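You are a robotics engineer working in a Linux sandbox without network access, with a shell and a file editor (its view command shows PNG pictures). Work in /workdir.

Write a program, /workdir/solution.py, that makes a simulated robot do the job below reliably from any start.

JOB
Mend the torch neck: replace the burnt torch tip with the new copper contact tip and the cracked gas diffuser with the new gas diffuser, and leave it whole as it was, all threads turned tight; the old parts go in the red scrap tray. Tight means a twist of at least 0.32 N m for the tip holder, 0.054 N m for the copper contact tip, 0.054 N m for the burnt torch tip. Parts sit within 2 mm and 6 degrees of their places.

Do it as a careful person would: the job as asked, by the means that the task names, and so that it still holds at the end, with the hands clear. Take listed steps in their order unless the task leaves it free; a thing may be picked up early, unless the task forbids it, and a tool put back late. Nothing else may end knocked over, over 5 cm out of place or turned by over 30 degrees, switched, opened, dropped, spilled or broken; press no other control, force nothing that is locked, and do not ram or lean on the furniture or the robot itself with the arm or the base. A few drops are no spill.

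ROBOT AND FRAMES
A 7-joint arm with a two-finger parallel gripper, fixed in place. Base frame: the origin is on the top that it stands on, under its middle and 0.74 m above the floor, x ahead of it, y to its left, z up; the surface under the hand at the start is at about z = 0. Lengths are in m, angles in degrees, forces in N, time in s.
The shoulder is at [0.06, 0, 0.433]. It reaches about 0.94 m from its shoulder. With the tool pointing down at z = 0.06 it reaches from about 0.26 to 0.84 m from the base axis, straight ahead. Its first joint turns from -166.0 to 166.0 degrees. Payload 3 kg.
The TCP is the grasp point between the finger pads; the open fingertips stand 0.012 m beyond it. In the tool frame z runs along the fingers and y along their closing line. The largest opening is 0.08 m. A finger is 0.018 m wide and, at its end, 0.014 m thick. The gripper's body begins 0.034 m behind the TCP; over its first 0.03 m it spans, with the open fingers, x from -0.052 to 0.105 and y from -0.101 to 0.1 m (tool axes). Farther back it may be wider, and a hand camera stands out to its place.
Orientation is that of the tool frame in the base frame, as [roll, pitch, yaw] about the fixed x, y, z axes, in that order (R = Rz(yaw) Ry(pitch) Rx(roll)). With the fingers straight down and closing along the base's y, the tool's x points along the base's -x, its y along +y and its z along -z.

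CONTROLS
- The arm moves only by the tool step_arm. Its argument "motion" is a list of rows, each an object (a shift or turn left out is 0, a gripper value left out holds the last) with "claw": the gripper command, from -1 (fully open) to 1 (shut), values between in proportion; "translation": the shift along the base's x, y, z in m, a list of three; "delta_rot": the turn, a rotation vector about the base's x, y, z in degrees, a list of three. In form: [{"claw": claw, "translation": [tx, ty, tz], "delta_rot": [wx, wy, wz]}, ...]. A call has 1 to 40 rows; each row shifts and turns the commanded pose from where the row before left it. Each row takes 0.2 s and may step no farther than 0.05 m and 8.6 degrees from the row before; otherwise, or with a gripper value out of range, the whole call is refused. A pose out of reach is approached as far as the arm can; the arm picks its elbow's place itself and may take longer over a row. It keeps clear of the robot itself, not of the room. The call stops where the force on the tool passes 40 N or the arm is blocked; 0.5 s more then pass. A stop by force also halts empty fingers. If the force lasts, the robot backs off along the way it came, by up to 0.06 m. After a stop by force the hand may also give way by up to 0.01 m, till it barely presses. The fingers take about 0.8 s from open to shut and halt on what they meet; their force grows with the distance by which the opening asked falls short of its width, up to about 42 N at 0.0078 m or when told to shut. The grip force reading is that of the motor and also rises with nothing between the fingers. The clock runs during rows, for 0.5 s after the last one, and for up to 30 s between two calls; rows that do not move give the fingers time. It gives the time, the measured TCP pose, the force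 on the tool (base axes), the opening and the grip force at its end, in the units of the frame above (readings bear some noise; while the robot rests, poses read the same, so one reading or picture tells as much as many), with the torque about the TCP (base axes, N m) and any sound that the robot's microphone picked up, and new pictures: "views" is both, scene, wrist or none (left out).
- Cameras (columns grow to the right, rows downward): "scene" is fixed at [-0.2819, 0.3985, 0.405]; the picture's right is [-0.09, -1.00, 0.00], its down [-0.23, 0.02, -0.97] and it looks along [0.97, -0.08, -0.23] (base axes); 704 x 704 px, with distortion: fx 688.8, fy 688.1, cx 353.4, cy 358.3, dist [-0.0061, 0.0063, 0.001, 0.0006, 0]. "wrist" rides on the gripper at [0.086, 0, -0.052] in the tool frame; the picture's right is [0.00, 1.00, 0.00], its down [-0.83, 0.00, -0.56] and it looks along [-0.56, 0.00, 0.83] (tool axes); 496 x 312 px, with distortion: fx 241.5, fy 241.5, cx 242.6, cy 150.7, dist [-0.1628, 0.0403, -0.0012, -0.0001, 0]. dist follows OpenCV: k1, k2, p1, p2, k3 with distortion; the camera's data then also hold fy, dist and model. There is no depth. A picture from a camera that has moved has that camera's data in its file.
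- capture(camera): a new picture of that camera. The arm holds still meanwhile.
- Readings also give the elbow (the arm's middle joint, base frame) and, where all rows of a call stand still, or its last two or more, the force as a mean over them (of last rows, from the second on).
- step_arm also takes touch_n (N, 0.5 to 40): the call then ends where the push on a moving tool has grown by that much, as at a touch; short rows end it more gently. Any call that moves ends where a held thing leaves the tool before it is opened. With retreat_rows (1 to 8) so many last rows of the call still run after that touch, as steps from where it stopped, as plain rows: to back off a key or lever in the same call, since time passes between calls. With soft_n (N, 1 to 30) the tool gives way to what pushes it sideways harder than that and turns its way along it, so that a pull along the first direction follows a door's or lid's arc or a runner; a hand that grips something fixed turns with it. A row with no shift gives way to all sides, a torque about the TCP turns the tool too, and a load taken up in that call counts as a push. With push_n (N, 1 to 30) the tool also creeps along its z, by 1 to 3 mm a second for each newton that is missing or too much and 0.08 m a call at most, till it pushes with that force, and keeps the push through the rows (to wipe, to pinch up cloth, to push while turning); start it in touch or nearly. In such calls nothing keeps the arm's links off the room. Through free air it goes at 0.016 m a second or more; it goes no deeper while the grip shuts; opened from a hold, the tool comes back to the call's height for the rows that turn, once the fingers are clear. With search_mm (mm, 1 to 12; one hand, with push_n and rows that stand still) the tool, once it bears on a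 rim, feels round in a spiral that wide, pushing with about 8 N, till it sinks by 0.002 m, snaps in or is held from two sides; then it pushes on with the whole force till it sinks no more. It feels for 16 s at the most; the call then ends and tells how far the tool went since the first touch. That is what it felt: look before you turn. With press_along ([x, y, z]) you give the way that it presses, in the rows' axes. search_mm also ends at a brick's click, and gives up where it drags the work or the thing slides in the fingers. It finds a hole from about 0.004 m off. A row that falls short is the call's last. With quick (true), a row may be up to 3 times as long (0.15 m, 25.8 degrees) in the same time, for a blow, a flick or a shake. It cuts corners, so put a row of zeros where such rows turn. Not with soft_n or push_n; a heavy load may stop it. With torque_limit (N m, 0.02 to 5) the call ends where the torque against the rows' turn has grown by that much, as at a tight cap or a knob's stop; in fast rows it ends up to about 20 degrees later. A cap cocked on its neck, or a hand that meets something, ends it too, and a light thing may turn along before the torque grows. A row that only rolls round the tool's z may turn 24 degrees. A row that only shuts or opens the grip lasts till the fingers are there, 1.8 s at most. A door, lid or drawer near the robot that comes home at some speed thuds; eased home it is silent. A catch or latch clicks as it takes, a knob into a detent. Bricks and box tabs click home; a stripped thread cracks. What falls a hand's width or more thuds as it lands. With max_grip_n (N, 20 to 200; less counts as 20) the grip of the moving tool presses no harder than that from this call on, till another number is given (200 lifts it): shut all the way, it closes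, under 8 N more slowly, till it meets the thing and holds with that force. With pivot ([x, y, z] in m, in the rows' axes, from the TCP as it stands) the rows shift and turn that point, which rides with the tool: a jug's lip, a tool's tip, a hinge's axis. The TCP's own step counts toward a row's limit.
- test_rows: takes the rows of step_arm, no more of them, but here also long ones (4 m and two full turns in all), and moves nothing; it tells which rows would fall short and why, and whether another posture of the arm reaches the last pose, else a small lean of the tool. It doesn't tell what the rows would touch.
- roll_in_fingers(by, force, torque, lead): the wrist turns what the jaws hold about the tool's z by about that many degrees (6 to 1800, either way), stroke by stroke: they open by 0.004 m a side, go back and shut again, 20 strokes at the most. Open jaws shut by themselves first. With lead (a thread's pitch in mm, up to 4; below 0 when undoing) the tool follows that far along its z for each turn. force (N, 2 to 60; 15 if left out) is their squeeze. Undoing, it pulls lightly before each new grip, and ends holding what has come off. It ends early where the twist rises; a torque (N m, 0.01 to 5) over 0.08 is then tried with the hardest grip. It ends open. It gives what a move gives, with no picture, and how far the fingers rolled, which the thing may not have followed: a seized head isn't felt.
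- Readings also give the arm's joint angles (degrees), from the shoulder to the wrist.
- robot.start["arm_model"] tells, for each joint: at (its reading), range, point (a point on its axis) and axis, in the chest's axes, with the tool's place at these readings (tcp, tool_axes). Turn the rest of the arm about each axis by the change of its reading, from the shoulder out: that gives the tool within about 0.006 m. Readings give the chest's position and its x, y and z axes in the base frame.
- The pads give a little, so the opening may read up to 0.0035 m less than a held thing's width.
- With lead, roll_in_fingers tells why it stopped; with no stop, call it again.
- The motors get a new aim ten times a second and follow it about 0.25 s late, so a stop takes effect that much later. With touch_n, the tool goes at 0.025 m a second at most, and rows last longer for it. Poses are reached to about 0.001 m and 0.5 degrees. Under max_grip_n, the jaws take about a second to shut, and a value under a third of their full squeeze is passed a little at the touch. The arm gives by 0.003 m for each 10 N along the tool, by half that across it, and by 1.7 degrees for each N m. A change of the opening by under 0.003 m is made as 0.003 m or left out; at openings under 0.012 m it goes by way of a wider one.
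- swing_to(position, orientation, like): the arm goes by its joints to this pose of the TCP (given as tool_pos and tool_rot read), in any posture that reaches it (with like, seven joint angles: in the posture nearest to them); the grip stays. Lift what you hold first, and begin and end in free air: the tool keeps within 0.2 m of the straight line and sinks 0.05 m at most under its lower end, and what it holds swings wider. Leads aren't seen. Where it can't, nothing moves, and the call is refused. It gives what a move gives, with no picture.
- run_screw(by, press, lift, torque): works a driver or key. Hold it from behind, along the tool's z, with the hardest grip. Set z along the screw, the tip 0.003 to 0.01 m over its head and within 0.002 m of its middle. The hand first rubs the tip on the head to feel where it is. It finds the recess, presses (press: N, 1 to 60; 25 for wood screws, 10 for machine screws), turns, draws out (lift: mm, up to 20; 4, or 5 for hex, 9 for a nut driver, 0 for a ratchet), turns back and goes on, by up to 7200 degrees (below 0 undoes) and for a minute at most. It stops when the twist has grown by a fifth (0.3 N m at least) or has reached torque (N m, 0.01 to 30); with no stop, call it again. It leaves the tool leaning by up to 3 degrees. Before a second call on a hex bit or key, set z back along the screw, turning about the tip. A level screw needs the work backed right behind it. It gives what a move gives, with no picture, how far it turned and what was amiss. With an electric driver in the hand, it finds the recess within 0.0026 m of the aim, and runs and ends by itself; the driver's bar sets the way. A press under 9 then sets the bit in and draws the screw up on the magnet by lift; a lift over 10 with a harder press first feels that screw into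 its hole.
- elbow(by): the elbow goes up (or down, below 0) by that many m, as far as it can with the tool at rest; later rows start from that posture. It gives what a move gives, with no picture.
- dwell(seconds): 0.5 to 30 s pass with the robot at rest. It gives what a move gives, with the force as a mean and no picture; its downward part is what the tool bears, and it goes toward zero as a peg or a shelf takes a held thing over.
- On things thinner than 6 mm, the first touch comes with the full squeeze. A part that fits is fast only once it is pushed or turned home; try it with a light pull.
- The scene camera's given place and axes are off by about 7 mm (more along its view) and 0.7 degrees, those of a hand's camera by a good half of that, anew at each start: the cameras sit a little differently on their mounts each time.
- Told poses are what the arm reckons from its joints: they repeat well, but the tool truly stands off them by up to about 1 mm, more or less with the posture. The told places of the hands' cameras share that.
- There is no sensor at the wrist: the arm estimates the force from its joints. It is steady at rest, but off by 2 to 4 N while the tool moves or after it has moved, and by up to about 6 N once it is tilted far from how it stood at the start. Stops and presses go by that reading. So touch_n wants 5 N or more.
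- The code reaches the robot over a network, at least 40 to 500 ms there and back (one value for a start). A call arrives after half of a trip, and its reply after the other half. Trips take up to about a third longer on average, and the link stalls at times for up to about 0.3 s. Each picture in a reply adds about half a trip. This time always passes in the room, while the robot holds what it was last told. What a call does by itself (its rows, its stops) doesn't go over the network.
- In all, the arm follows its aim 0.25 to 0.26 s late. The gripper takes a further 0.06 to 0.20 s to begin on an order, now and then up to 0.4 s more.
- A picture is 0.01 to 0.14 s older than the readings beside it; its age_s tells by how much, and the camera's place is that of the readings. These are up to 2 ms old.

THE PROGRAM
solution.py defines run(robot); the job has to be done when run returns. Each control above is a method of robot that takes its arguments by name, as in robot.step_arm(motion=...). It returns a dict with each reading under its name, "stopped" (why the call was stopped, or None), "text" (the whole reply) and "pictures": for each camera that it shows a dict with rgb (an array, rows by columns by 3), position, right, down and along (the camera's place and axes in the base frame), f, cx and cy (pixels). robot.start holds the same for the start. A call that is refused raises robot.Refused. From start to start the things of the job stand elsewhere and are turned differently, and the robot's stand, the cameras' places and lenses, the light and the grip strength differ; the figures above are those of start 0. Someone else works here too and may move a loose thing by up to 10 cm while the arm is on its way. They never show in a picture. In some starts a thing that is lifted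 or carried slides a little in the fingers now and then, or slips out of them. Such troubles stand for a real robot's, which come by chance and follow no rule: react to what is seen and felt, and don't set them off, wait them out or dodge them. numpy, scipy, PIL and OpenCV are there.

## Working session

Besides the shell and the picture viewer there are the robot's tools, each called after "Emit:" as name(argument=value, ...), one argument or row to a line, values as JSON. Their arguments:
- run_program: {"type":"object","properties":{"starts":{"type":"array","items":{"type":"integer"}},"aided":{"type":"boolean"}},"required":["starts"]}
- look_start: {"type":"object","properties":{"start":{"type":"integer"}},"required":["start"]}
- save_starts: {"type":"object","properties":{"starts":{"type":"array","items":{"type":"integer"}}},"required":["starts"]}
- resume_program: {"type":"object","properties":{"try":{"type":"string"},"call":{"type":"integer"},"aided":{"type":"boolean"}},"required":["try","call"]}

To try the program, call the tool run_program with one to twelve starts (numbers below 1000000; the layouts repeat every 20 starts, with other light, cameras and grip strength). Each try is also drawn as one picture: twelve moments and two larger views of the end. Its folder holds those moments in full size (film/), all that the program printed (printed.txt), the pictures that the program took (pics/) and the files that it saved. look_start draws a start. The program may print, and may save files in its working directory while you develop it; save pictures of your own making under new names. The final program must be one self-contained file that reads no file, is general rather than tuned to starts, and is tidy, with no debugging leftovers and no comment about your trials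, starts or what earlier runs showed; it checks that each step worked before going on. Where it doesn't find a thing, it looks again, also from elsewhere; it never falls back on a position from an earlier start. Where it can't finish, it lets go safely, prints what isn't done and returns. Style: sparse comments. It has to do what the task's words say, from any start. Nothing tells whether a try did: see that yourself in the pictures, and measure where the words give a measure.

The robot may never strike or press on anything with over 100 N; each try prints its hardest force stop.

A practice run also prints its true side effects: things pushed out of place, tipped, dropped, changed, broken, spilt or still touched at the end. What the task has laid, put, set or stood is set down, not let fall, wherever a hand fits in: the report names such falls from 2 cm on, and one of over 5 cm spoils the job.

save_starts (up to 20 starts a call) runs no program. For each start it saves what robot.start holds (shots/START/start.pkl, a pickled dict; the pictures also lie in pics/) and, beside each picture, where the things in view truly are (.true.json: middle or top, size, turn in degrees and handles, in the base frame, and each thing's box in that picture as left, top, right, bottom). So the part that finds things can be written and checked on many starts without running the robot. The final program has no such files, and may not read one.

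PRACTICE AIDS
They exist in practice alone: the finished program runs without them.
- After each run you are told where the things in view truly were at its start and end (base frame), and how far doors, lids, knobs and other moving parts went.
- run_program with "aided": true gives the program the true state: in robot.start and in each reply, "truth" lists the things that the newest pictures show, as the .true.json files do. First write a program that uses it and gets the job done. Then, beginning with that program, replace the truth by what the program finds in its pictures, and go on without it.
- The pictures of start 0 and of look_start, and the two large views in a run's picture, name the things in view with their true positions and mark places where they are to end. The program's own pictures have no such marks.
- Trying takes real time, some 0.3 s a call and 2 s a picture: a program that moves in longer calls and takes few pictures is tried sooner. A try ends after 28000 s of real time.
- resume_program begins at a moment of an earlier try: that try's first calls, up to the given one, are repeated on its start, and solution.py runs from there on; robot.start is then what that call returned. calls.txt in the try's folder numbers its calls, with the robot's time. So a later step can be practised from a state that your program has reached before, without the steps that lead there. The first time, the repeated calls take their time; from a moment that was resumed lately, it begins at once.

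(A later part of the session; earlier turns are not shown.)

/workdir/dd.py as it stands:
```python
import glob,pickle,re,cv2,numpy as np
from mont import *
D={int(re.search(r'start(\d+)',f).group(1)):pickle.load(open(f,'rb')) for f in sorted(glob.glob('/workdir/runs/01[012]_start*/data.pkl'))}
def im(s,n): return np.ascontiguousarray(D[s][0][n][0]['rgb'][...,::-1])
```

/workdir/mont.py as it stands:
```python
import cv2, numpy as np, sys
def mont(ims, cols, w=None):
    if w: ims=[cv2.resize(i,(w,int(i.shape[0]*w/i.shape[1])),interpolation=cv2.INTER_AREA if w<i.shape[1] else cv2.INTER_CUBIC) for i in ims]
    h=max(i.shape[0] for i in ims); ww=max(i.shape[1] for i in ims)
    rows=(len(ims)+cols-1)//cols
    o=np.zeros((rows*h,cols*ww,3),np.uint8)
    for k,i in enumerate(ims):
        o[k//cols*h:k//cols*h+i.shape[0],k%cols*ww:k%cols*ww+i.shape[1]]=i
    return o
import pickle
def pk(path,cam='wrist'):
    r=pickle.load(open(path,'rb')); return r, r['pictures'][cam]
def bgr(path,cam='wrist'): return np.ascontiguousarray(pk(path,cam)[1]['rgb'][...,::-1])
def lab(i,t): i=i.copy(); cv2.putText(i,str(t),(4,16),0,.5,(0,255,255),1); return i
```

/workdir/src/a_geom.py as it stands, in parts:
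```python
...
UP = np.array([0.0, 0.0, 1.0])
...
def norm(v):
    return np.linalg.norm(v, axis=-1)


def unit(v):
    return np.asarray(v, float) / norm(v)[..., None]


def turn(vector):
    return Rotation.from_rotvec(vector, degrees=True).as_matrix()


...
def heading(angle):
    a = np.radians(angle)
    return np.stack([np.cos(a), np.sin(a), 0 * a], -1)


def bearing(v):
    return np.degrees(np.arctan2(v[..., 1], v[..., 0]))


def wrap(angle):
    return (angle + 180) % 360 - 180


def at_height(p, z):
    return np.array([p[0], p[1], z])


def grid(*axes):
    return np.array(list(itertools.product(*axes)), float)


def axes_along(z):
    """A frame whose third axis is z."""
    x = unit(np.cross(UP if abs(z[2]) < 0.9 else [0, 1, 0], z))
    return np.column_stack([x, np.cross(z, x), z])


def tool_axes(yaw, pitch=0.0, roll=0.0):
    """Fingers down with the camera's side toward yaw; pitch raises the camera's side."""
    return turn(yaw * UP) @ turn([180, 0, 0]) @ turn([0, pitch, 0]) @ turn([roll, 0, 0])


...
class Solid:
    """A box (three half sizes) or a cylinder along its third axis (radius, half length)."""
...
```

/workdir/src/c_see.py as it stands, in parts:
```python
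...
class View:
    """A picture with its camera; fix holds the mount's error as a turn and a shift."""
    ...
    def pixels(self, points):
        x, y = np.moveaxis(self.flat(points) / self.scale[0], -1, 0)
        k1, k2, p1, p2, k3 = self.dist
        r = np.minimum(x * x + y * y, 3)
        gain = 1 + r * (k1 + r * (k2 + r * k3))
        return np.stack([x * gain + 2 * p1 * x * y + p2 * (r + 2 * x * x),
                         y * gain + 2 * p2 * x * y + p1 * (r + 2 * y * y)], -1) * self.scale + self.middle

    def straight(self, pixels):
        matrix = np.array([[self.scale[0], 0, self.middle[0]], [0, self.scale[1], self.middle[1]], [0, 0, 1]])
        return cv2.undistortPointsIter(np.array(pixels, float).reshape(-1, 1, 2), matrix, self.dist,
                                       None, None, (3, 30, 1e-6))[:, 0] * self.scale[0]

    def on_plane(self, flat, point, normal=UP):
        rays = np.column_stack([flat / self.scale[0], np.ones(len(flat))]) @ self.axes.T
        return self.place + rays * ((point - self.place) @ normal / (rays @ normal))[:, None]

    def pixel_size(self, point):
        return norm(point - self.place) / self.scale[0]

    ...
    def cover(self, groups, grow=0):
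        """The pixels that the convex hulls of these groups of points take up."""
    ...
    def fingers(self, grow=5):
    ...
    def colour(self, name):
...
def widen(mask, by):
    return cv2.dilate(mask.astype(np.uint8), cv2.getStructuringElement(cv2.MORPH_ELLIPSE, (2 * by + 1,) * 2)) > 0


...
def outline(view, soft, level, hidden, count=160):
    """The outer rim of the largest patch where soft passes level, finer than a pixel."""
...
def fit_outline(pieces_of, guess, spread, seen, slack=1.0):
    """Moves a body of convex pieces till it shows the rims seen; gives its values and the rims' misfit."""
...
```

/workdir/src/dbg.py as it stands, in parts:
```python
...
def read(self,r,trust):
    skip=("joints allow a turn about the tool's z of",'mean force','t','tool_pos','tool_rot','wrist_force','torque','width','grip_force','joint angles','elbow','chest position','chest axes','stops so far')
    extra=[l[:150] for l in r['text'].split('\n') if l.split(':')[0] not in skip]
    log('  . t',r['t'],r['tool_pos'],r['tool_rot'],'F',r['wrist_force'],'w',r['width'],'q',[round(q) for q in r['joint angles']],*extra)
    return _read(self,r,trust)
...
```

View /workdir/v/a.png

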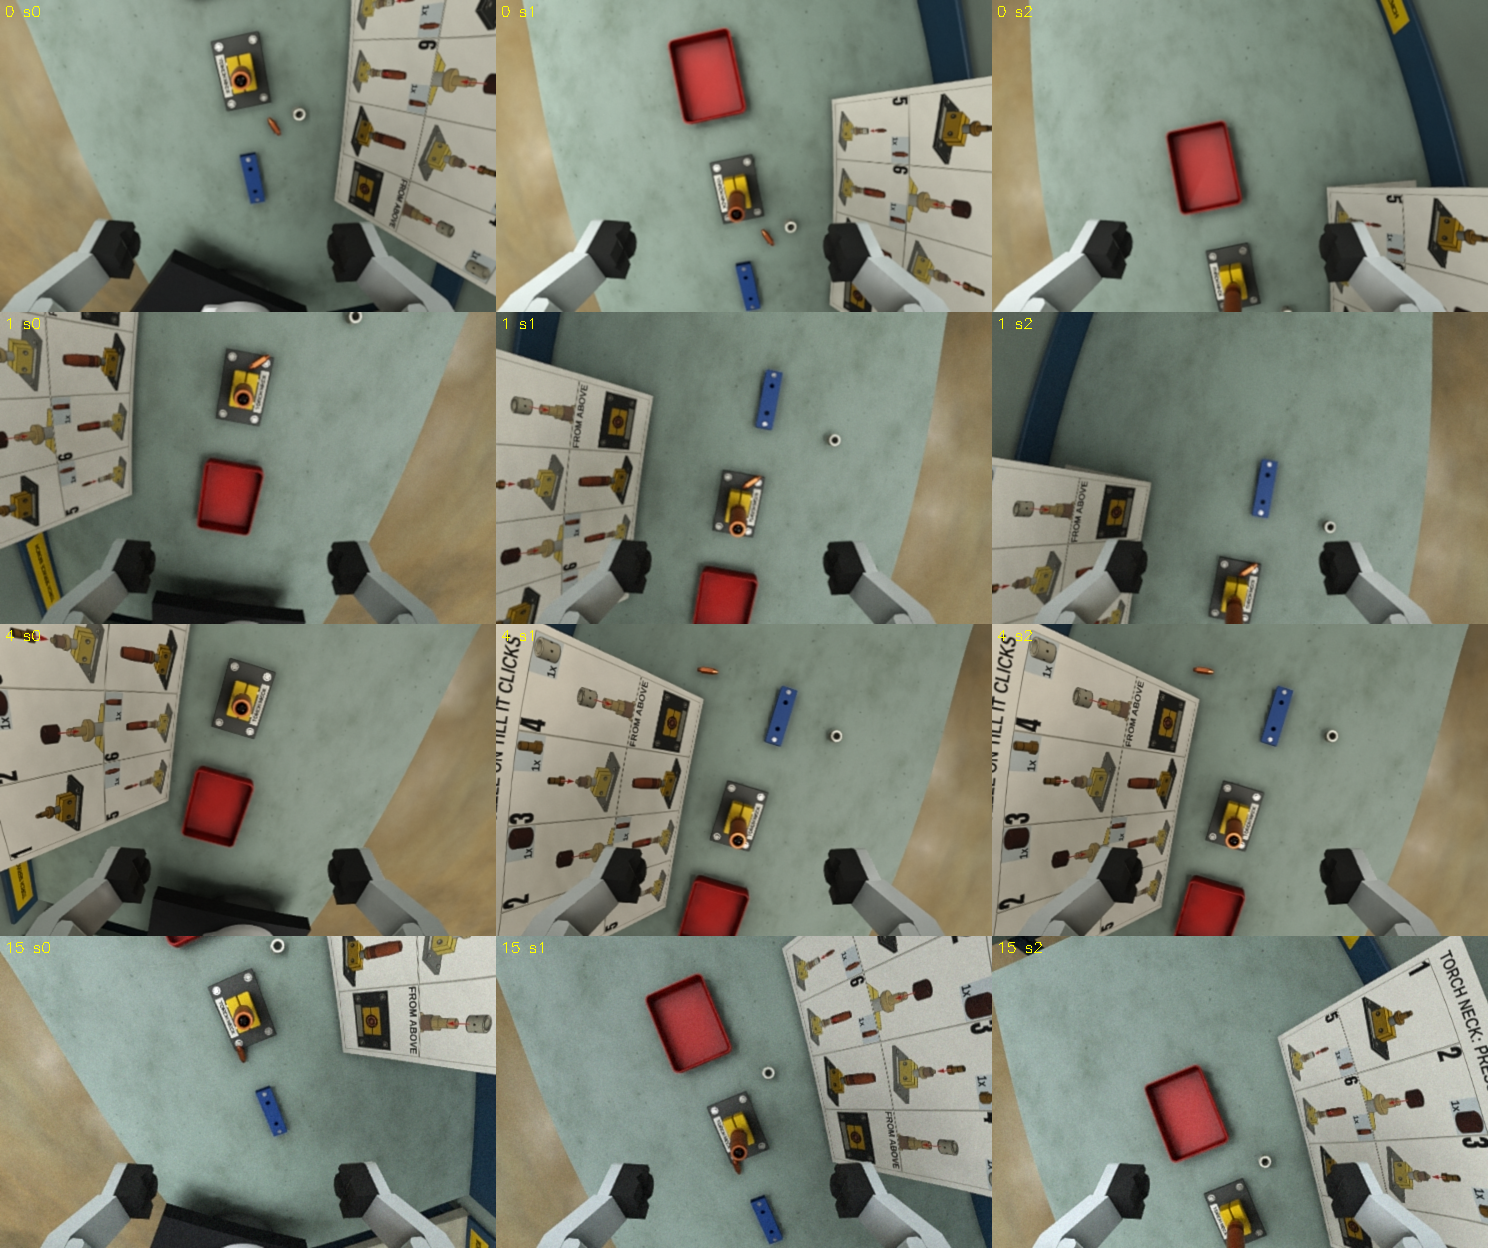

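```bash
cd /workdir && cat > src/d_hand.py <<'E'


# ---------------------------------------------------------------- handling

class Part:
    """A round part; its axis runs from the end that is lowest on the torch to the other."""

    def __init__(self, name, radius, length, seat, hold):
        self.name, self.radius, self.length, self.seat, self.hold = name, radius, length, seat, hold
        self.centre, self.axis = None, UP

    @property
    def upright(self):
        return abs(self.axis[2]) > 0.9

    def solid(self):
        return Solid(self.centre, (self.radius, self.length / 2), axes_along(self.axis))


class Grasp:
    """A tool pose at a part, and so how the part lies in the hand."""

    def __init__(self, part, place, axes, opening):
        self.part, self.place, self.axes, self.opening = part, place, axes, opening
        self.offset, self.along = (part.centre - place) @ axes, part.axis @ axes

    def balls(self):
        part = self.part
        rings = [part.radius * heading(a) + z * UP for a in range(0, 360, 45)
                 for z in np.linspace(-part.length / 2, part.length / 2, 5)]
        return np.column_stack([self.offset + rings @ axes_along(self.along).T, np.zeros(len(rings))])

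    def poses(self, centre, axis, spins):
        """The tool poses that bring the part to centre, along axis and spun about the vertical."""
        was = self.axes @ self.along
        side = np.cross(was, axis)
        side = unit(side) if norm(side) > 1e-6 else self.axes[:, 1]
        axes = turn(np.outer(spins, UP)) @ turn(side * np.degrees(np.arccos(np.clip(was @ axis, -1, 1)))) @ self.axes
        return centre - axes @ self.offset, axes


def grasp_poses(part):
    """Tool poses that close across the part, and how much each is to be avoided."""
    poses = []
    if part.upright:
        for yaw, pitch, rise in grid(range(0, 360, 15), (0, -10, 10, -20, 20, 30), (0, 0.002, 0.004)):
            poses.append((part.centre + (part.hold + rise) * UP, tool_axes(yaw, pitch), abs(pitch) / 10 + 500 * rise))
    else:
        free = max(part.length / 2 - 0.011, 0)
        for side, pitch, roll, shift, depth in grid((0, 180), (0, -10, 10, -20, 20, -30, 30, 40), (0, -4, 4, -8, 8),
                                                    np.unique(free * np.array([0, 0.4, -0.4, 1, -1])),
                                                    (0, 0.003, 0.006, 0.008, 0.009, 0.01)):
            axes = tool_axes(bearing(part.axis) + side, pitch, roll)
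            lift = depth * max(0, np.sin(np.radians(abs(pitch))) * 0.35) * UP
            poses.append((part.centre + shift * part.axis - depth * axes[:, 2] + lift, axes,
                          abs(pitch + 10) / 20 + abs(roll) / 2 + 150 * abs(shift) + (depth / 0.006) ** 3 + side / 180))
    return [np.array(column) for column in zip(*poses)]
E
cat > t2.py <<'E'
for f in ('a_geom','b_arm','c_see','d_hand'): exec(open(f'src/{f}.py').read())
from dd import *
for s in sorted(D):
    out,T,st=D[s]; N=np.array(T['copper torch nozzle']['centre']); t=T['copper contact tip']; d=T.get('new gas diffuser')
    c=np.array(t['centre'])
    print(s,'tip r %.3f az %.0f yaw-az %.0f tilt %d z %.3f'%(norm(c[:2]),bearing(c),wrap(t['yaw']-bearing(c)),t['tilt'],c[2]),'| torch r %.2f az %.0f'%(norm(N[:2]),bearing(N)),'| dif r %.3f'%norm(d['centre'][:2]) if d else '', 'tray r %.2f'%norm(T['scrap']['top'][:2]))
E
python t2.py; cat > m1.py <<'E'
from dd import *
ims=[lab(im(s,n),f'{s} {n} yaw {D[s][1]["copper contact tip"]["yaw"]}') for s in (0,1,15,18) for n in ('t1','t2','t3') if n in D[s][0]]
cv2.imwrite('v/a.png',mont(ims,3))
E
python m1.py
```

```text
0 tip r 0.484 az 22 yaw-az -135 tilt 90 z 0.006 | torch r 0.57 az 30 | dif r 0.518 tray r 0.77
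1 tip r 0.652 az 7 yaw-az -54 tilt 90 z 0.014 | torch r 0.61 az 9 | dif r 0.702 tray r 0.40
2 tip r 0.678 az 42 yaw-az -28 tilt 90 z 0.006 | torch r 0.61 az 55 | dif r 0.744 tray r 0.40
3 tip r 0.809 az 24 yaw-az 24 tilt 90 z 0.006 | torch r 0.56 az 10 | dif r 0.672 tray r 0.35
4 tip r 0.841 az 20 yaw-az 78 tilt 90 z 0.006 | torch r 0.57 az 15 | dif r 0.746 tray r 0.37
5 tip r 0.794 az 24 yaw-az -127 tilt 90 z 0.006 | torch r 0.54 az 22 | dif r 0.625 tray r 0.35
6 tip r 0.689 az 19 yaw-az -139 tilt 90 z 0.006 | torch r 0.63 az 27 | dif r 0.525 tray r 0.83
7 tip r 0.496 az 27 yaw-az 9 tilt 90 z 0.006 | torch r 0.62 az 14 | dif r 0.778 tray r 0.41
8 tip r 0.696 az 53 yaw-az -73 tilt 90 z 0.006 | torch r 0.55 az 40 | dif r 0.454 tray r 0.76
9 tip r 0.648 az 65 yaw-az 111 tilt 90 z 0.006 | torch r 0.61 az 55 | dif r 0.817 tray r 0.40
10 tip r 0.605 az -12 yaw-az 126 tilt 90 z 0.006 | torch r 0.60 az 5 | dif r 0.746 tray r 0.39
11 tip r 0.505 az -15 yaw-az 132 tilt 90 z 0.006 | torch r 0.55 az 5 | dif r 0.761 tray r 0.34
12 tip r 0.659 az 19 yaw-az 24 tilt 90 z 0.006 | torch r 0.56 az 10 | dif r 0.665 tray r 0.35
13 tip r 0.689 az 7 yaw-az 65 tilt 90 z 0.006 | torch r 0.61 az 9 | dif r 0.515 tray r 0.82
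14 tip r 0.637 az 12 yaw-az -86 tilt 90 z 0.006 | torch r 0.55 az 5 | dif r 0.834 tray r 0.34
15 tip r 0.530 az 21 yaw-az -160 tilt 115 z 0.011 | torch r 0.60 az 21 | dif r 0.711 tray r 0.80
16 tip r 0.374 az 48 yaw-az -49 tilt 90 z 0.006 | torch r 0.63 az 72 | dif r 0.469 tray r 0.83
17 tip r 0.736 az 17 yaw-az -148 tilt 90 z 0.006 | torch r 0.63 az 18 | dif r 0.449 tray r 0.43
18 tip r 0.619 az 12 yaw-az 159 tilt 90 z 0.014 | torch r 0.61 az 9 | dif r 0.557 tray r 0.82
19 tip r 0.611 az 11 yaw-az -57 tilt 90 z 0.006 | torch r 0.50 az 6 | dif r 0.679 tray r 0.29
```

View /workdir/v/a.png

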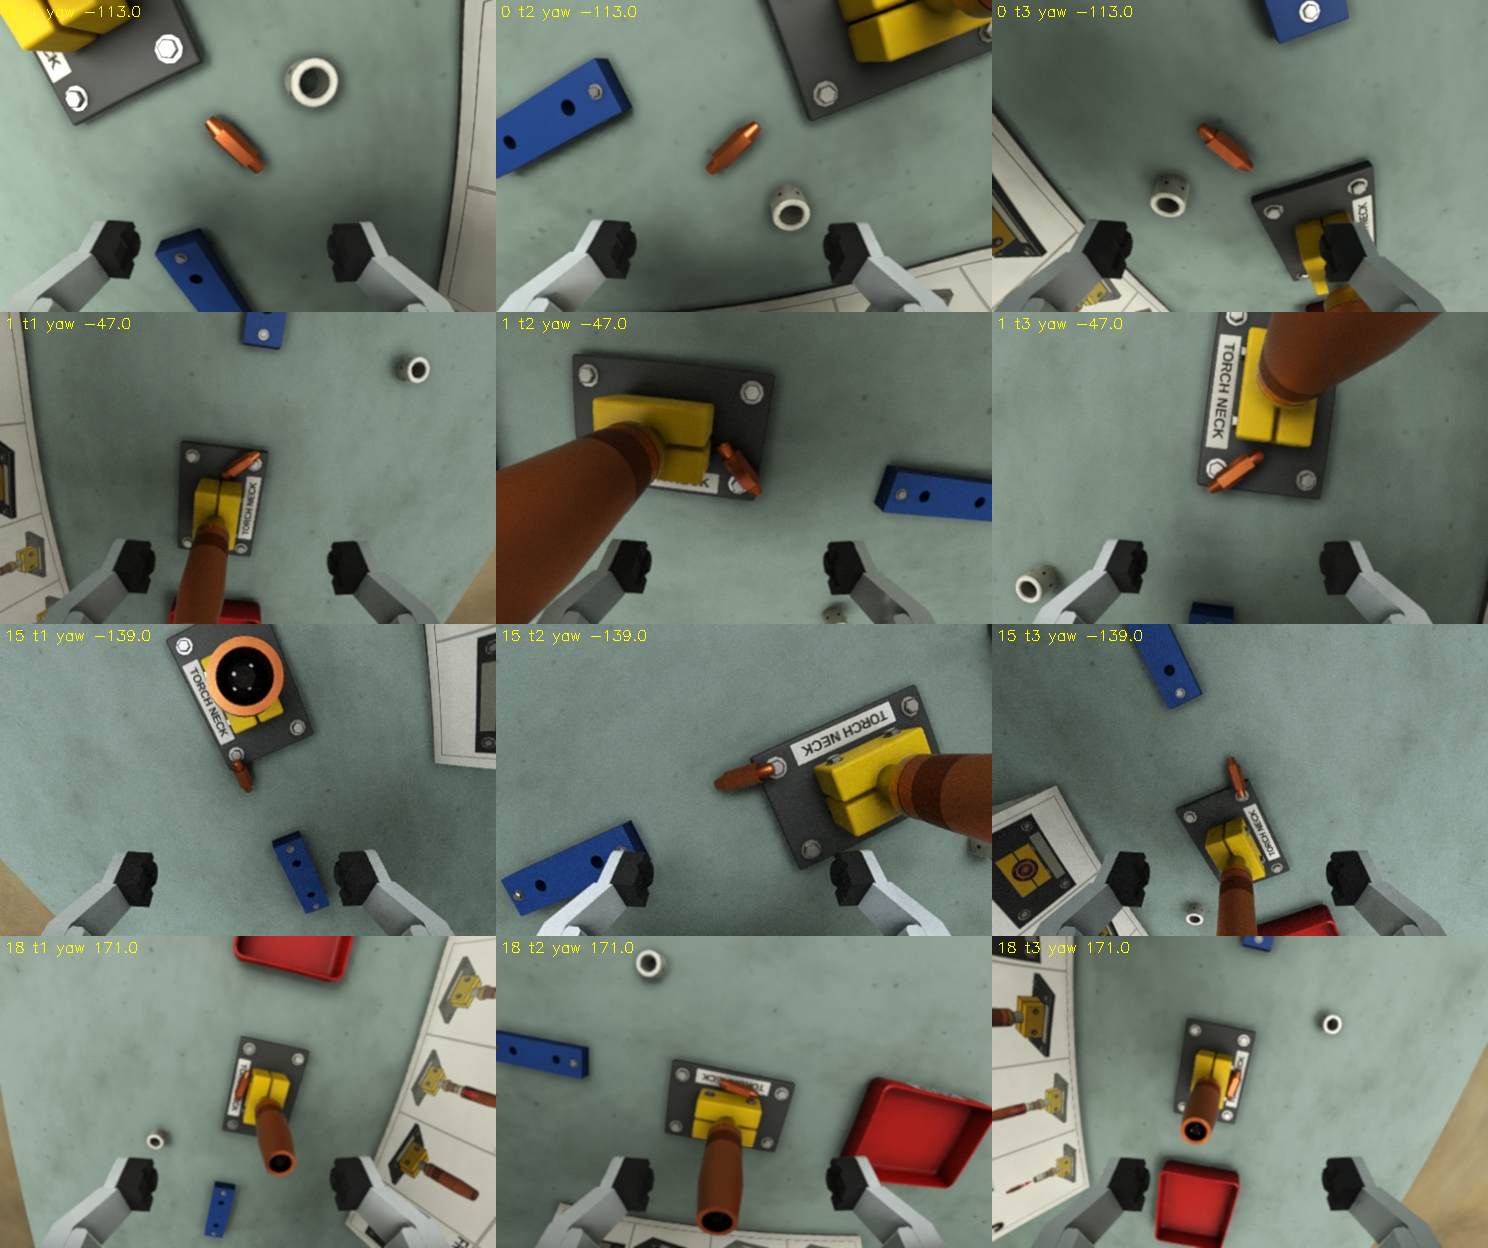

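```bash
cd /workdir && cat > dz.py <<'E'
for f in ('a_geom','b_arm','c_see'): exec(open(f'src/{f}.py').read())
from dd import *
np.set_printoptions(precision=2,suppress=True,linewidth=200)
FIX=pickle.load(open('fix.pkl','rb'))
def V(s,n,fix=True):
    pic,p,R,w,_=D[s][0][n]; v=View(pic,FIX[s][0] if fix else np.zeros(6),hand=(p,R,w)); v.bgr=im(s,n); return v
def TR(s,n,name):
    for t in D[s][0][n][4]:
        if t['name']==name: return t
def crop(img,c,h=40,z=4):
    M=np.array([[z,0,(h-c[0]+.5)*z-.5],[0,z,(h-c[1]+.5)*z-.5]],np.float32); return cv2.warpAffine(img,M,(2*h*z,2*h*z),flags=cv2.INTER_CUBIC),M
def dots(img,M,uv,col):
    for p in uv@M[:,:2].T+M[:,2]: cv2.circle(img,(int(round(p[0])),int(round(p[1]))),0,col,-1)
def unflat(v,flat): return v.pixels(v.on_plane(flat,v.place+v.axes[:,2],v.axes[:,2]))
E
cat > m1.py <<'E'
exec(open('dz.py').read())
ims=[]
for s,n in ((0,'t1'),(0,'t2'),(2,'t1'),(7,'t1'),(9,'t2'),(11,'t3'),(15,'t2'),(18,'t2'),(1,'t2'),(16,'t1')):
    v=V(s,n); c=v.pixels(np.array(TR(s,n,'copper contact tip')['centre']))
    ims.append(lab(crop(v.bgr,c,36,4)[0],f'{s}{n}'))
    ims.append(crop(cv2.applyColorMap(np.clip(v.copper*300+60,0,255).astype(np.uint8),cv2.COLORMAP_TURBO),c,36,4)[0])
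cv2.imwrite('v/a.png',mont(ims,4))
E
python m1.py
```

```text
(no output)
```

View /workdir/v/a.png

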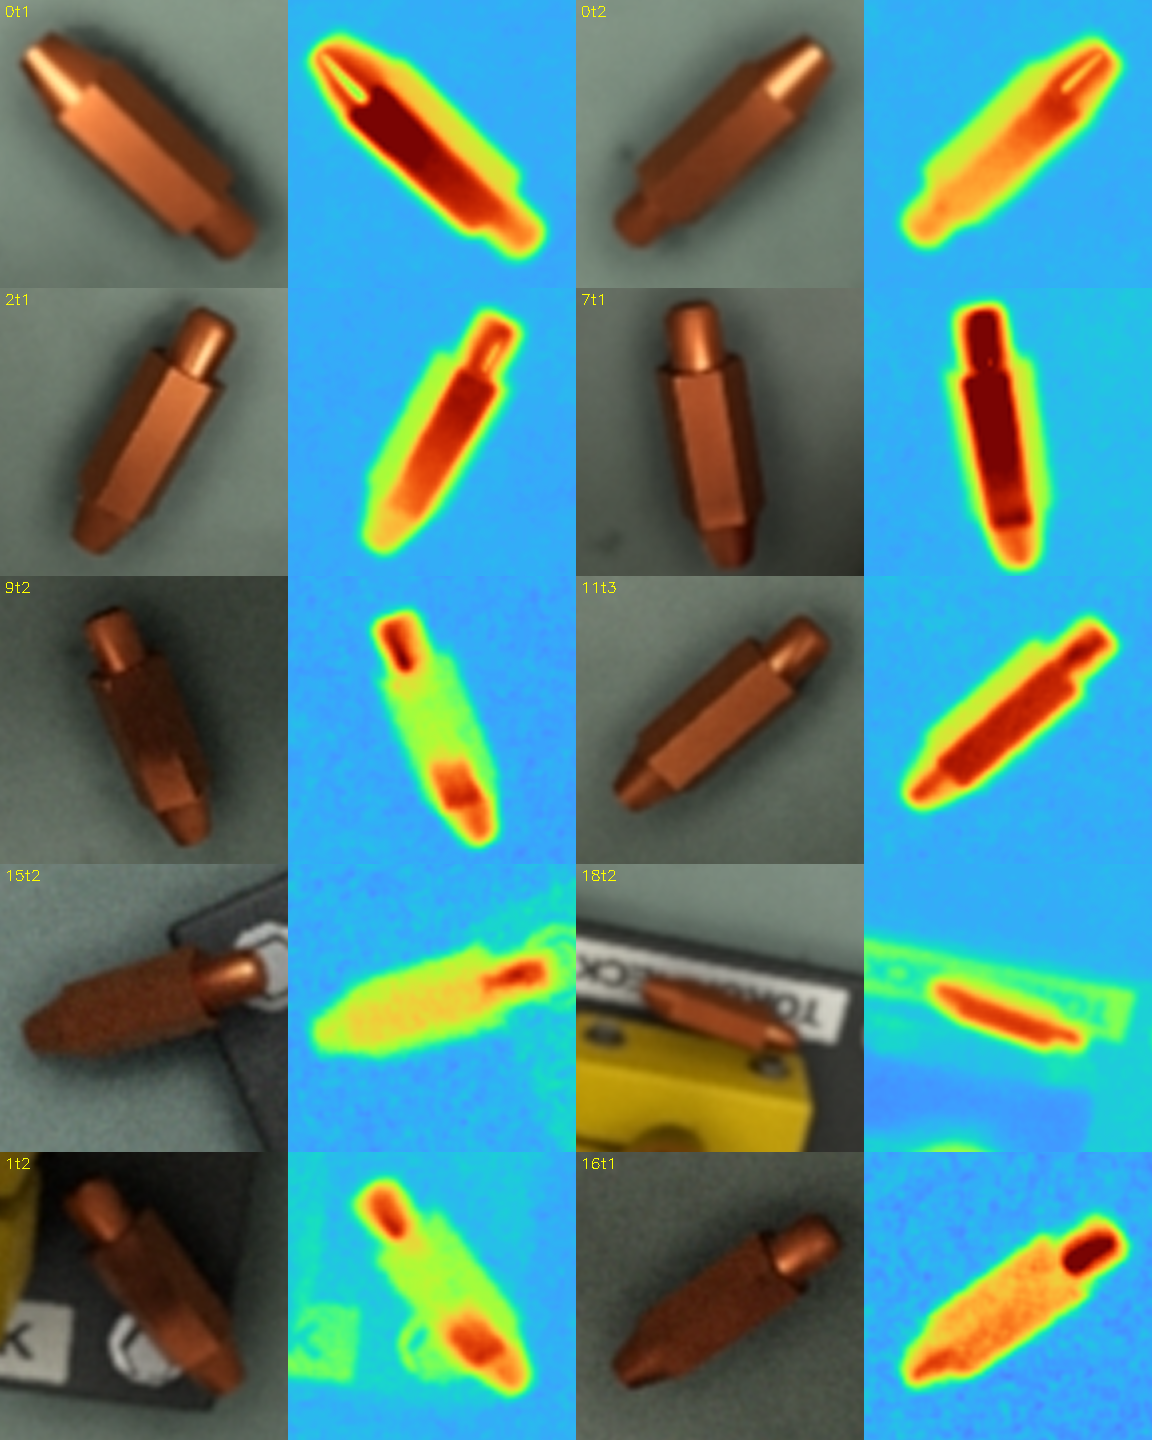

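```bash
cd /workdir && cat > t3.py <<'E'
exec(open('dz.py').read())
import time
RING=heading(np.arange(0,360,15))
def direction(yaw,el): return np.cos(np.radians(el))*heading(yaw)+np.sin(np.radians(el))*UP
def pieces(profile,c,a):
    F=axes_along(a)
    return [c+np.vstack([RING*r0+z0*UP,RING*r1+z1*UP])@F.T for z0,r0,z1,r1 in profile]
def prof(p): return [(-.019,p[0],-.011,p[0]),(-.011,p[1],p[4],p[1]),(p[4],p[2],.019,p[3])]
P=np.array([.0036,.006,.0052,.003,.011])
def rim_of(v,c):
    near=v.cover([c+0.026*grid(*[(-1,1)]*3)*[1,1,.5]])
    hidden=v.fingers()|widen(v.colour('yellow'),2)
    soft=np.where(near&~v.colour('yellow')&(v.blue>-1.1),v.warm,0)
    return outline(v,soft,0.36,hidden|widen(~near,1))
ims=[];PS=[]
for s in sorted(D):
    seen=[]; t=TR(s,'t1','copper contact tip') if 't1' in D[s][0] else None
    if t is None: print(s,'none'); continue
    c=np.array(t['centre'])
    for n in ('t1','t2','t3','t4'):
        if n in D[s][0]:
            v=V(s,n); r=rim_of(v,c)
            if len(r)>20: seen.append((v,r))
    t0=time.time()
    fits=[fit_outline(lambda x:pieces(prof(P),x[:3],direction(x[3],x[4])),[*c,t['yaw']+k,0],[.01,.01,.01,30,20],seen,0.5) for k in (0,180)]
    x,m=min(fits,key=lambda f:f[1])
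    y,m2=fit_outline(lambda x:pieces(prof(x[5:]),x[:3],direction(x[3],x[4])),[*x,*P],[.01,.01,.01,30,20]+[.001]*5,seen,0.5); PS.append(y[5:])
    print(s,len(seen),(x[:3]-c)*1000,'z %.1f'%(x[2]*1000),x[3:]-[t['yaw'],0],'%.2f %.2f'%(fits[0][1],fits[1][1]),y[5:]*1000,'%.2f'%m2,'%.1fs'%(time.time()-t0))
    if s in (0,1,15,18,16):
      for v,r in (seen*2)[:4]:
        i,M=crop(v.bgr,v.pixels(c),36,4); dots(i,M,unflat(v,r),(0,255,0))
        for p in pieces(prof(P),x[:3],direction(x[3],x[4])): dots(i,M,v.pixels(p),(255,255,0))
        ims.append(i)
print(np.median(PS,0)*1000)
cv2.imwrite('v/a.png',mont(ims,4))
E
python t3.py
```

```text
0 4 [-0.18  0.33 -0.15] z 5.9 [180.12   0.55] 0.50 0.44 [ 4.47  6.49  5.73  3.41 11.29] 0.40 1.0s
1 4 [ 1.26  2.55 -0.22] z 13.8 [180.73   1.7 ] 0.52 0.50 [ 3.53  5.84  4.64  3.25 10.14] 0.48 1.0s
2 4 [ 0.19 -0.52 -0.69] z 5.3 [180.18   0.78] 0.42 0.32 [ 3.75  5.84  5.56  2.87 10.36] 0.29 0.8s
3 4 [0.53 0.45 0.16] z 6.2 [179.4    1.57] 0.32 0.31 [ 4.43  6.5   6.15  3.34 10.71] 0.24 1.2s
4 3 [ 0.64  0.74 -0.28] z 5.7 [180.15   2.18] 0.26 0.23 [ 4.01  6.03  5.92  2.86 10.14] 0.20 1.0s
5 4 [-0.11 -0.48 -0.04] z 6.0 [180.17  -0.07] 0.46 0.40 [ 4.01  6.07  5.7   2.94 10.76] 0.36 0.8s
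6 4 [ 0.03 -0.32 -0.17] z 5.8 [179.92   1.85] 0.47 0.41 [ 4.08  6.    5.64  3.04 10.56] 0.36 0.8s
7 4 [-1.27  0.77  0.28] z 6.3 [179.76   1.26] 0.66 0.57 [ 3.91  6.12  5.78  2.97 10.41] 0.56 1.7s
8 4 [-0.28  0.54 -0.48] z 5.5 [179.74   1.45] 0.48 0.37 [ 3.83  5.91  5.35  2.86 10.58] 0.34 0.9s
9 4 [ 1.38  0.34 -0.18] z 5.8 [180.02   1.78] 0.39 0.32 [ 3.88  5.88  5.61  2.75 10.09] 0.29 0.9s
10 4 [ 0.53 -0.35 -0.67] z 5.3 [180.29   1.86] 0.44 0.34 [ 3.85  5.97  5.54  3.01 10.64] 0.31 1.1s
11 4 [-1.04 -0.13 -0.03] z 6.0 [179.97   1.61] 0.41 0.31 [ 3.93  5.97  5.49  3.01 10.69] 0.28 1.1s
12 4 [ 0.3   0.22 -0.82] z 5.2 [179.81   0.88] 0.33 0.29 [3.69 5.81 5.72 2.73 9.79] 0.26 1.2s
13 4 [1.62 1.96 3.19] z 9.2 [104.38   2.06] 1.35 1.24 [ 4.25  6.37  0.02 22.22 14.57] 0.85 2.1s
14 4 [ 0.97 -0.03 -0.04] z 6.0 [179.52  -0.33] 0.40 0.30 [ 3.81  5.93  5.52  3.02 10.41] 0.27 0.9s
15 4 [-0.84  0.56 -0.97] z 10.0 [ -2.02 -28.59] 0.47 0.48 [4.15 6.12 6.12 2.57 8.15] 0.42 1.5s
16 4 [-0.6  -1.   -0.41] z 5.6 [179.83   1.33] 0.51 0.47 [ 4.08  6.02  5.42  3.06 11.19] 0.44 1.3s
17 4 [-0.2   0.55 -0.5 ] z 5.5 [180.72   0.69] 0.47 0.38 [3.73 5.85 5.82 2.73 9.39] 0.35 1.0s
18 4 [ 0.58 -2.22  0.67] z 14.7 [174.27 -14.02] 0.86 0.82 [ 3.66  0.01  1.14  5.   12.69] 1.03 1.8s
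19 4 [-0.1  -0.44 -0.4 ] z 5.6 [179.88   0.38] 0.41 0.33 [ 3.8   5.85  5.48  2.77 10.75] 0.30 0.9s
[ 3.9   5.97  5.59  2.99 10.57]
```

View /workdir/v/a.png

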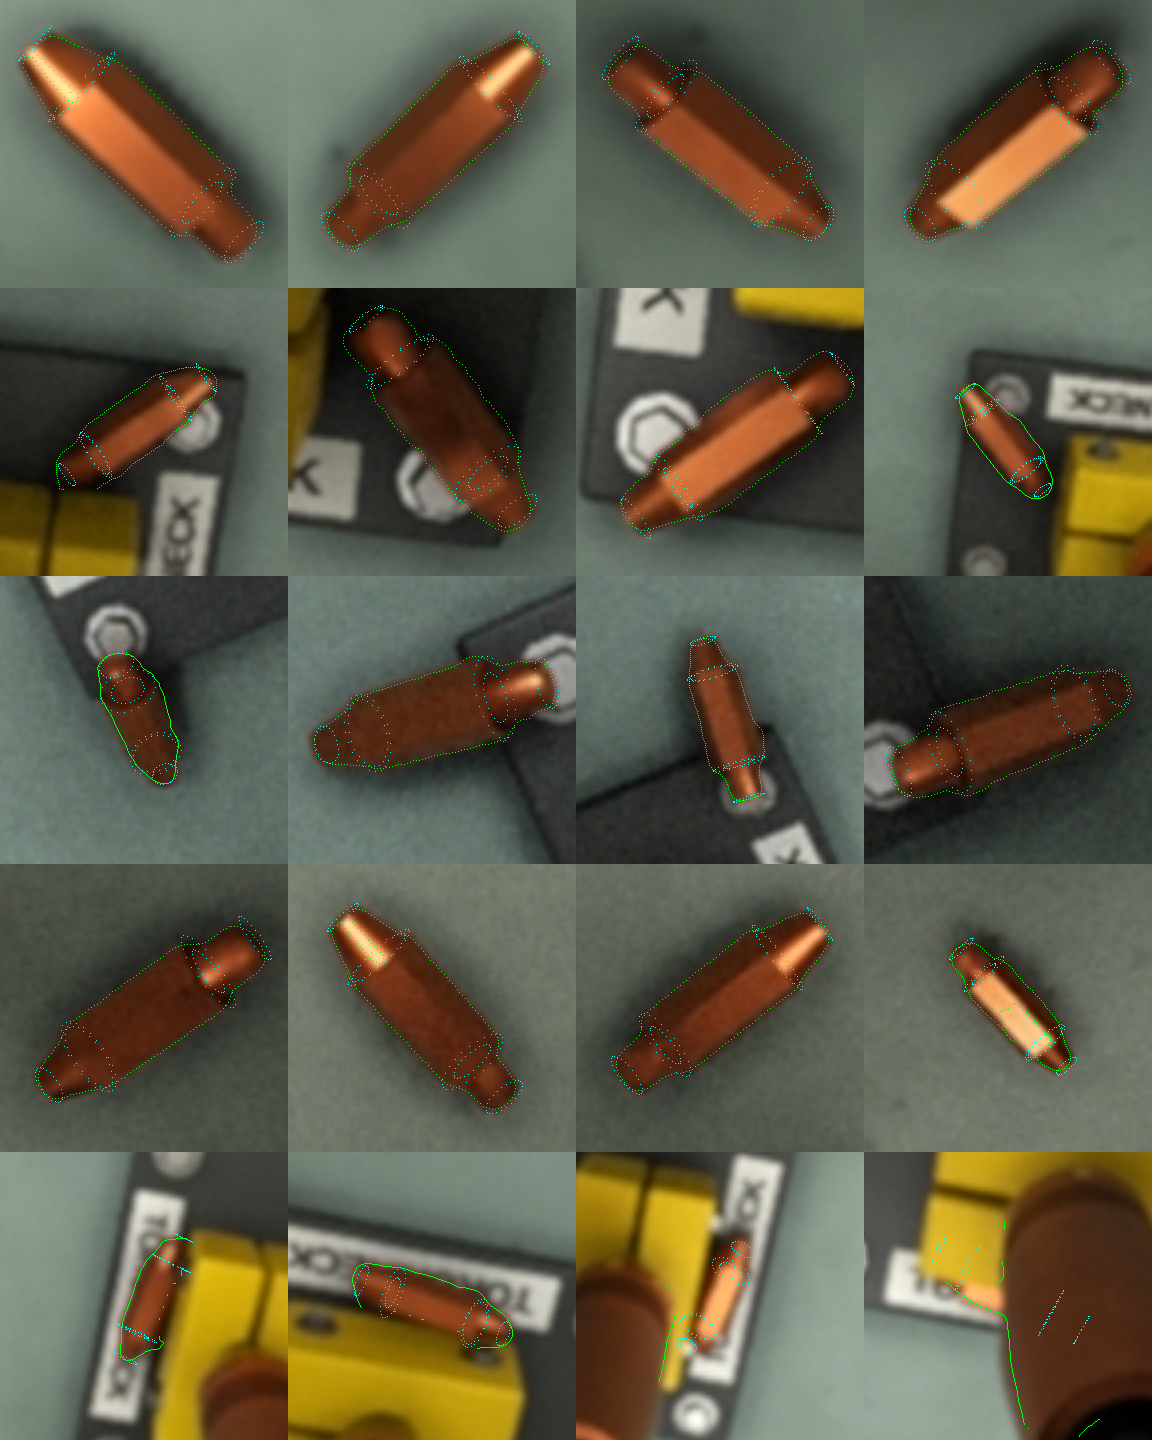

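```bash
cd /workdir && cat > t3.py <<'E'
exec(open('dz.py').read())
import time,sys
RING=heading(np.arange(0,360,15))
def direction(yaw,el): return np.cos(np.radians(el))*heading(yaw)+np.sin(np.radians(el))*UP
def pieces(profile,c,a):
    F=axes_along(a)
    return [c+np.vstack([RING*r0+z0*UP,RING*r1+z1*UP])@F.T for z0,r0,z1,r1 in profile]
def prof(p): return [(-.019+p[6],p[0],-.011,p[0]),(p[5],p[1],p[4],p[1]),(p[4],p[2],.019-p[6],p[3])]
P=np.array([.0038,.006,.0055,.003,.0108,-.011,.0002])
def outline(view, mask, contrast, hidden, count=160):
    rims, _ = cv2.findContours(mask.astype(np.uint8), cv2.RETR_EXTERNAL, cv2.CHAIN_APPROX_NONE)
    rim = max(rims, key=cv2.contourArea, default=np.zeros((0, 1, 2), int))[:, 0]
    if len(rim) < 16:
        return np.zeros((0, 2))
    along = np.roll(rim, 2, 0) - np.roll(rim, -2, 0)
    outward = np.column_stack([along[:, 1], -along[:, 0]]) / np.maximum(norm(along), 1)[:, None]
    steps = np.linspace(-A, B, 26)
    where = (rim[:, None] + outward[:, None] * steps[:, None]).astype(np.float32)
    profiles = cv2.remap(contrast.astype(np.float32), where, None, cv2.INTER_LINEAR)
    share = (profiles - profiles[:, -1:]) / (profiles[:, :1] - profiles[:, -1:] + 1e-6)
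    edge = rim + outward * (steps[0] + (np.clip((share-.5)*K+.5, 0, 1).sum(1) - 0.5) * (steps[1] - steps[0]))[:, None]
    good = ~cv2.remap(hidden.astype(np.uint8), where, None, cv2.INTER_NEAREST, borderValue=1).any(1)
    edge = edge[good & (profiles[:, 0] > profiles[:, -1])]
    return view.straight(edge[::max(1, len(edge) // count)]) if len(edge) else np.zeros((0, 2))
def rim_of(v,c,N):
    near=v.cover([c+0.026*grid(*[(-1,1)]*3)*[1,1,.5]])
    hidden=v.fingers()|v.colour('yellow')|v.cover([at_height(N,0)+np.vstack([RING*.015+z*UP for z in (.04,.14)])],1)|~near
    mask=((v.warm>.36)|(v.copper>.3))&(v.blue>-1.1)&~hidden
    return outline(v,mask,eval(C),hidden)
for C,A,B,K in (('v.copper',1.5,3,2),('v.copper',1,3,2),('np.minimum(v.copper,.3)',1.5,3,2),('np.minimum(v.warm,.7)',1.5,3,2),('v.copper/(v.light+.5)',1.5,3,2)):
  ims=[];PS=[];R=[]
  for s in sorted(D):
    if s==13: continue
    seen=[]; t=TR(s,'t1','copper contact tip')
    c=np.array(t['centre'])
    for n in ('t1','t2','t3','t4'):
        if n in D[s][0]:
            v=V(s,n); r=rim_of(v,c,FIX[s][1])
            if len(r)>20: seen.append((v,r))
    k0=0 if s==15 else 180
    fits=[fit_outline(lambda x:pieces(prof(P),x[:3],direction(x[3],x[4])),[*c,t['yaw']+k,0],[.01,.01,.01,30,20],seen,0.5) for k in (k0,k0+180)]
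    x,m=fits[0]
    y,m2=fit_outline(lambda x:pieces(prof(x[5:]),x[:3],direction(x[3],x[4])),[*x,*P],[.01,.01,.01,30,20]+[.001]*7,seen,0.5); PS.append(y[5:])
    R.append([m,fits[1][1]-m,x[2]*1000,x[4]])
  R=np.array(R); print(C,A,B,K,np.median(PS,0)*1000); print(R.T)
E
python t3.py
```

```text
v.copper 1.5 3 2 [  3.88   6.04   5.54   2.9   10.41 -11.13   0.13]
[[  0.39   0.52   0.38   0.35   0.25   0.37   0.41   0.54   0.44   0.38   0.37   0.4    0.29   0.38   0.4    0.36   0.4    0.45   0.32]
 [  0.1   -0.     0.11   0.08   0.05   0.12   0.1    0.1    0.13   0.12   0.11   0.12   0.08   0.13   0.06   0.1    0.14  -0.03   0.11]
 [  5.87  13.86   5.01   6.03   5.7    5.89   6.09   6.33   5.48   6.     5.02   5.56   5.19   5.86  10.9    5.62   5.55  14.97   5.58]
 [  0.58   0.74   1.19   2.02   1.87   0.11   0.71   0.73  -0.05   1.22   1.06   0.52   0.56   0.41 -28.63   0.36   2.09  -3.19   0.66]]
v.copper 1 3 2 [  3.78   5.93   5.35   2.9   10.4  -10.99   0.23]
[[  0.38   0.53   0.36   0.35   0.25   0.37   0.4    0.53   0.44   0.37   0.36   0.37   0.29   0.37   0.41   0.36   0.4    0.44   0.32]
 [  0.1   -0.     0.12   0.08   0.04   0.13   0.11   0.11   0.13   0.12   0.12   0.13   0.08   0.13   0.06   0.1    0.14  -0.02   0.12]
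 [  5.89  13.92   5.13   6.06   5.51   5.95   6.09   6.44   5.57   6.1    5.13   5.69   5.19   5.86  11.08   5.66   5.57  14.82   5.6 ]
 [  0.58   0.9    0.89   2.31   2.2    0.11   0.73   0.58   0.26   1.21   1.13   0.59   0.64   0.24 -28.72   0.43   1.8   -2.21   0.43]]
np.minimum(v.copper,.3) 1.5 3 2 [  3.53   5.61   5.32   2.74  10.2  -10.84   0.28]
[[  0.36   0.51   0.38   0.31   0.23   0.37   0.42   0.51   0.41   0.34   0.37   0.39   0.28   0.33   0.4    0.37   0.4    0.47   0.32]
 [  0.14  -0.04   0.11   0.1    0.04   0.13   0.11   0.11   0.12   0.13   0.12   0.13   0.09   0.14   0.06   0.1    0.12  -0.04   0.11]
 [  6.3   14.07   5.18   6.34   6.41   6.17   6.43   6.56   5.6    6.18   5.18   5.76   5.57   6.19  11.26   5.82   5.78  16.35   5.94]
 [  0.7    0.24   0.77   2.19   2.8   -0.28   0.71   0.78  -0.08   1.25   1.01   0.81   0.65   0.02 -27.36   0.98   1.74  -5.68   0.46]]
np.minimum(v.warm,.7) 1.5 3 2 [  3.46   5.49   4.97   2.52  10.11 -10.85   0.53]
[[  0.36   0.56   0.31   0.29   0.23   0.38   0.39   0.49   0.37   0.33   0.34   0.32   0.3    0.3    0.47   0.34   0.37   0.48   0.34]
 [  0.11   0.01   0.13   0.07   0.03   0.12   0.11   0.11   0.13   0.1    0.13   0.14   0.07   0.14   0.03   0.1    0.14  -0.01   0.11]
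 [  6.06  13.76   5.36   6.37   5.89   5.98   6.24   6.36   5.56   5.99   5.41   6.01   5.29   5.93  11.46   5.72   5.52  15.45   5.69]
 [  0.69   1.46   0.35   1.87   1.63  -0.4    0.59   1.03   0.71   1.63   1.46   1.06   1.11  -0.11 -30.08   1.     1.02   0.15   0.04]]
v.copper/(v.light+.5) 1.5 3 2 [  3.63   5.8    5.34   2.68  10.23 -10.95   0.28]
[[  0.36   0.53   0.34   0.31   0.23   0.37   0.39   0.51   0.41   0.35   0.35   0.35   0.3    0.33   0.42   0.37   0.39   0.46   0.32]
 [  0.11  -0.     0.12   0.09   0.05   0.13   0.12   0.1    0.12   0.12   0.13   0.13   0.08   0.14   0.05   0.1    0.13  -0.01   0.11]
 [  5.98  13.85   5.17   6.18   5.91   5.92   6.23   6.29   5.49   6.04   5.2    5.76   5.3    5.94  11.16   5.68   5.49  15.43   5.67]
 [  0.61   1.38   0.83   1.56   1.42  -0.16   0.52   1.02   0.11   1.27   1.32   0.85   0.99   0.1  -28.96   0.56   1.65  -1.21   0.14]]
```

```bash
cd /workdir && python - <<'E'
src=open('t3.py').read(); src=src[:src.index('for C,A,B,K in')]
exec(src)
C,A,B,K='v.copper/(v.light+.5)',1.5,3,2
P=np.array([.00363,.0058,.0053,.0027,.0103,-.011,.0003])
for s in sorted(D):
    if s==13: continue
    seen=[]; t=TR(s,'t1','copper contact tip')
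    c=np.array(t['centre'])
    for n in ('t0','t1','t2','t3','t4'):
        if n in D[s][0]:
            v=V(s,n); r=rim_of(v,c,FIX[s][1])
            if len(r)>20: seen.append((v,r))
    k0=0 if s==15 else 180
    x,m=fit_outline(lambda x:pieces(prof(P),x[:3],direction(x[3],x[4])),[*c,t['yaw']+k0,0],[.01,.01,.01,30,20],seen,0.5)
    o=[]
    for sv in seen:
        f=[fit_outline(lambda x:pieces(prof(P),x[:3],k*direction(x[3],x[4])),x,[.003,.003,.001,5,2],[sv],0.3)[1] for k in (1,-1)]
        o.append('%.2f %.2f %+.2f'%(sv[0].pixel_size(c)*1000,f[0],f[1]-f[0]))
    print(s,' | '.join(o))
E
```

```text
0 0.80 0.25 +0.05 | 0.52 0.29 +0.05 | 0.55 0.27 +0.05 | 0.55 0.26 +0.08 | 0.55 0.24 +0.08
1 0.84 0.34 -0.01 | 0.88 0.36 -0.04 | 0.59 0.46 +0.03 | 0.59 0.47 -0.02 | 1.17 0.24 -0.01
2 0.85 0.19 +0.06 | 0.56 0.27 +0.05 | 0.59 0.28 +0.03 | 0.60 0.26 +0.04 | 0.60 0.28 +0.04
3 1.14 0.18 +0.01 | 1.10 0.17 +0.04 | 0.56 0.27 +0.10 | 1.14 0.22 +0.00 | 1.14 0.20 +0.02
4 1.15 0.18 +0.02 | 1.12 0.17 +0.04 | 0.92 0.14 +0.06 | 0.91 0.23 +0.00
5 0.83 0.21 +0.05 | 0.54 0.28 +0.04 | 0.57 0.32 +0.03 | 0.57 0.26 +0.08 | 0.57 0.25 +0.09
6 0.82 0.24 +0.04 | 0.86 0.25 +0.03 | 0.57 0.28 +0.07 | 0.57 0.31 +0.02 | 0.57 0.20 +0.14
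7 0.84 0.18 +0.05 | 0.55 0.22 +0.09 | 0.59 0.26 +0.10 | 0.59 0.22 +0.09 | 0.59 0.28 +0.25
8 0.82 0.22 +0.04 | 0.52 0.24 +0.09 | 0.56 0.22 +0.09 | 0.57 0.25 +0.06 | 0.56 0.24 +0.08
9 0.85 0.20 +0.06 | 0.89 0.20 +0.06 | 0.60 0.21 +0.12 | 0.60 0.27 +0.03 | 0.60 0.22 +0.07
10 0.83 0.22 +0.04 | 0.54 0.26 +0.07 | 0.57 0.29 +0.06 | 0.57 0.28 +0.05 | 0.57 0.28 +0.07
11 0.84 0.19 +0.06 | 0.55 0.26 +0.07 | 0.58 0.26 +0.09 | 0.58 0.29 +0.04 | 0.59 0.27 +0.07
12 0.83 0.20 +0.06 | 0.87 0.21 +0.05 | 0.92 0.20 +0.06 | 0.92 0.21 +0.01 | 0.58 0.22 +0.08
14 0.86 0.16 +0.08 | 0.57 0.22 +0.07 | 0.94 0.14 +0.03 | 0.61 0.26 +0.05 | 0.61 0.20 +0.07
15 0.83 0.27 +0.04 | 0.87 0.34 -0.00 | 0.58 0.29 +0.03 | 0.91 0.26 +0.05 | 0.58 0.34 +0.02
16 0.86 0.24 +0.02 | 0.56 0.25 +0.09 | 0.60 0.24 +0.07 | 0.60 0.28 +0.06 | 0.93 0.20 +0.06
17 0.81 0.22 +0.05 | 0.52 0.32 +0.03 | 0.56 0.28 +0.05 | 0.56 0.27 +0.06 | 0.56 0.24 +0.12
18 0.85 0.35 -0.00 | 1.13 0.28 +0.00 | 0.93 0.29 +0.06 | 1.18 0.21 +0.01
19 0.83 0.18 +0.06 | 0.54 0.21 +0.09 | 0.91 0.18 +0.02 | 0.58 0.26 +0.06 | 0.58 0.24 +0.06
```

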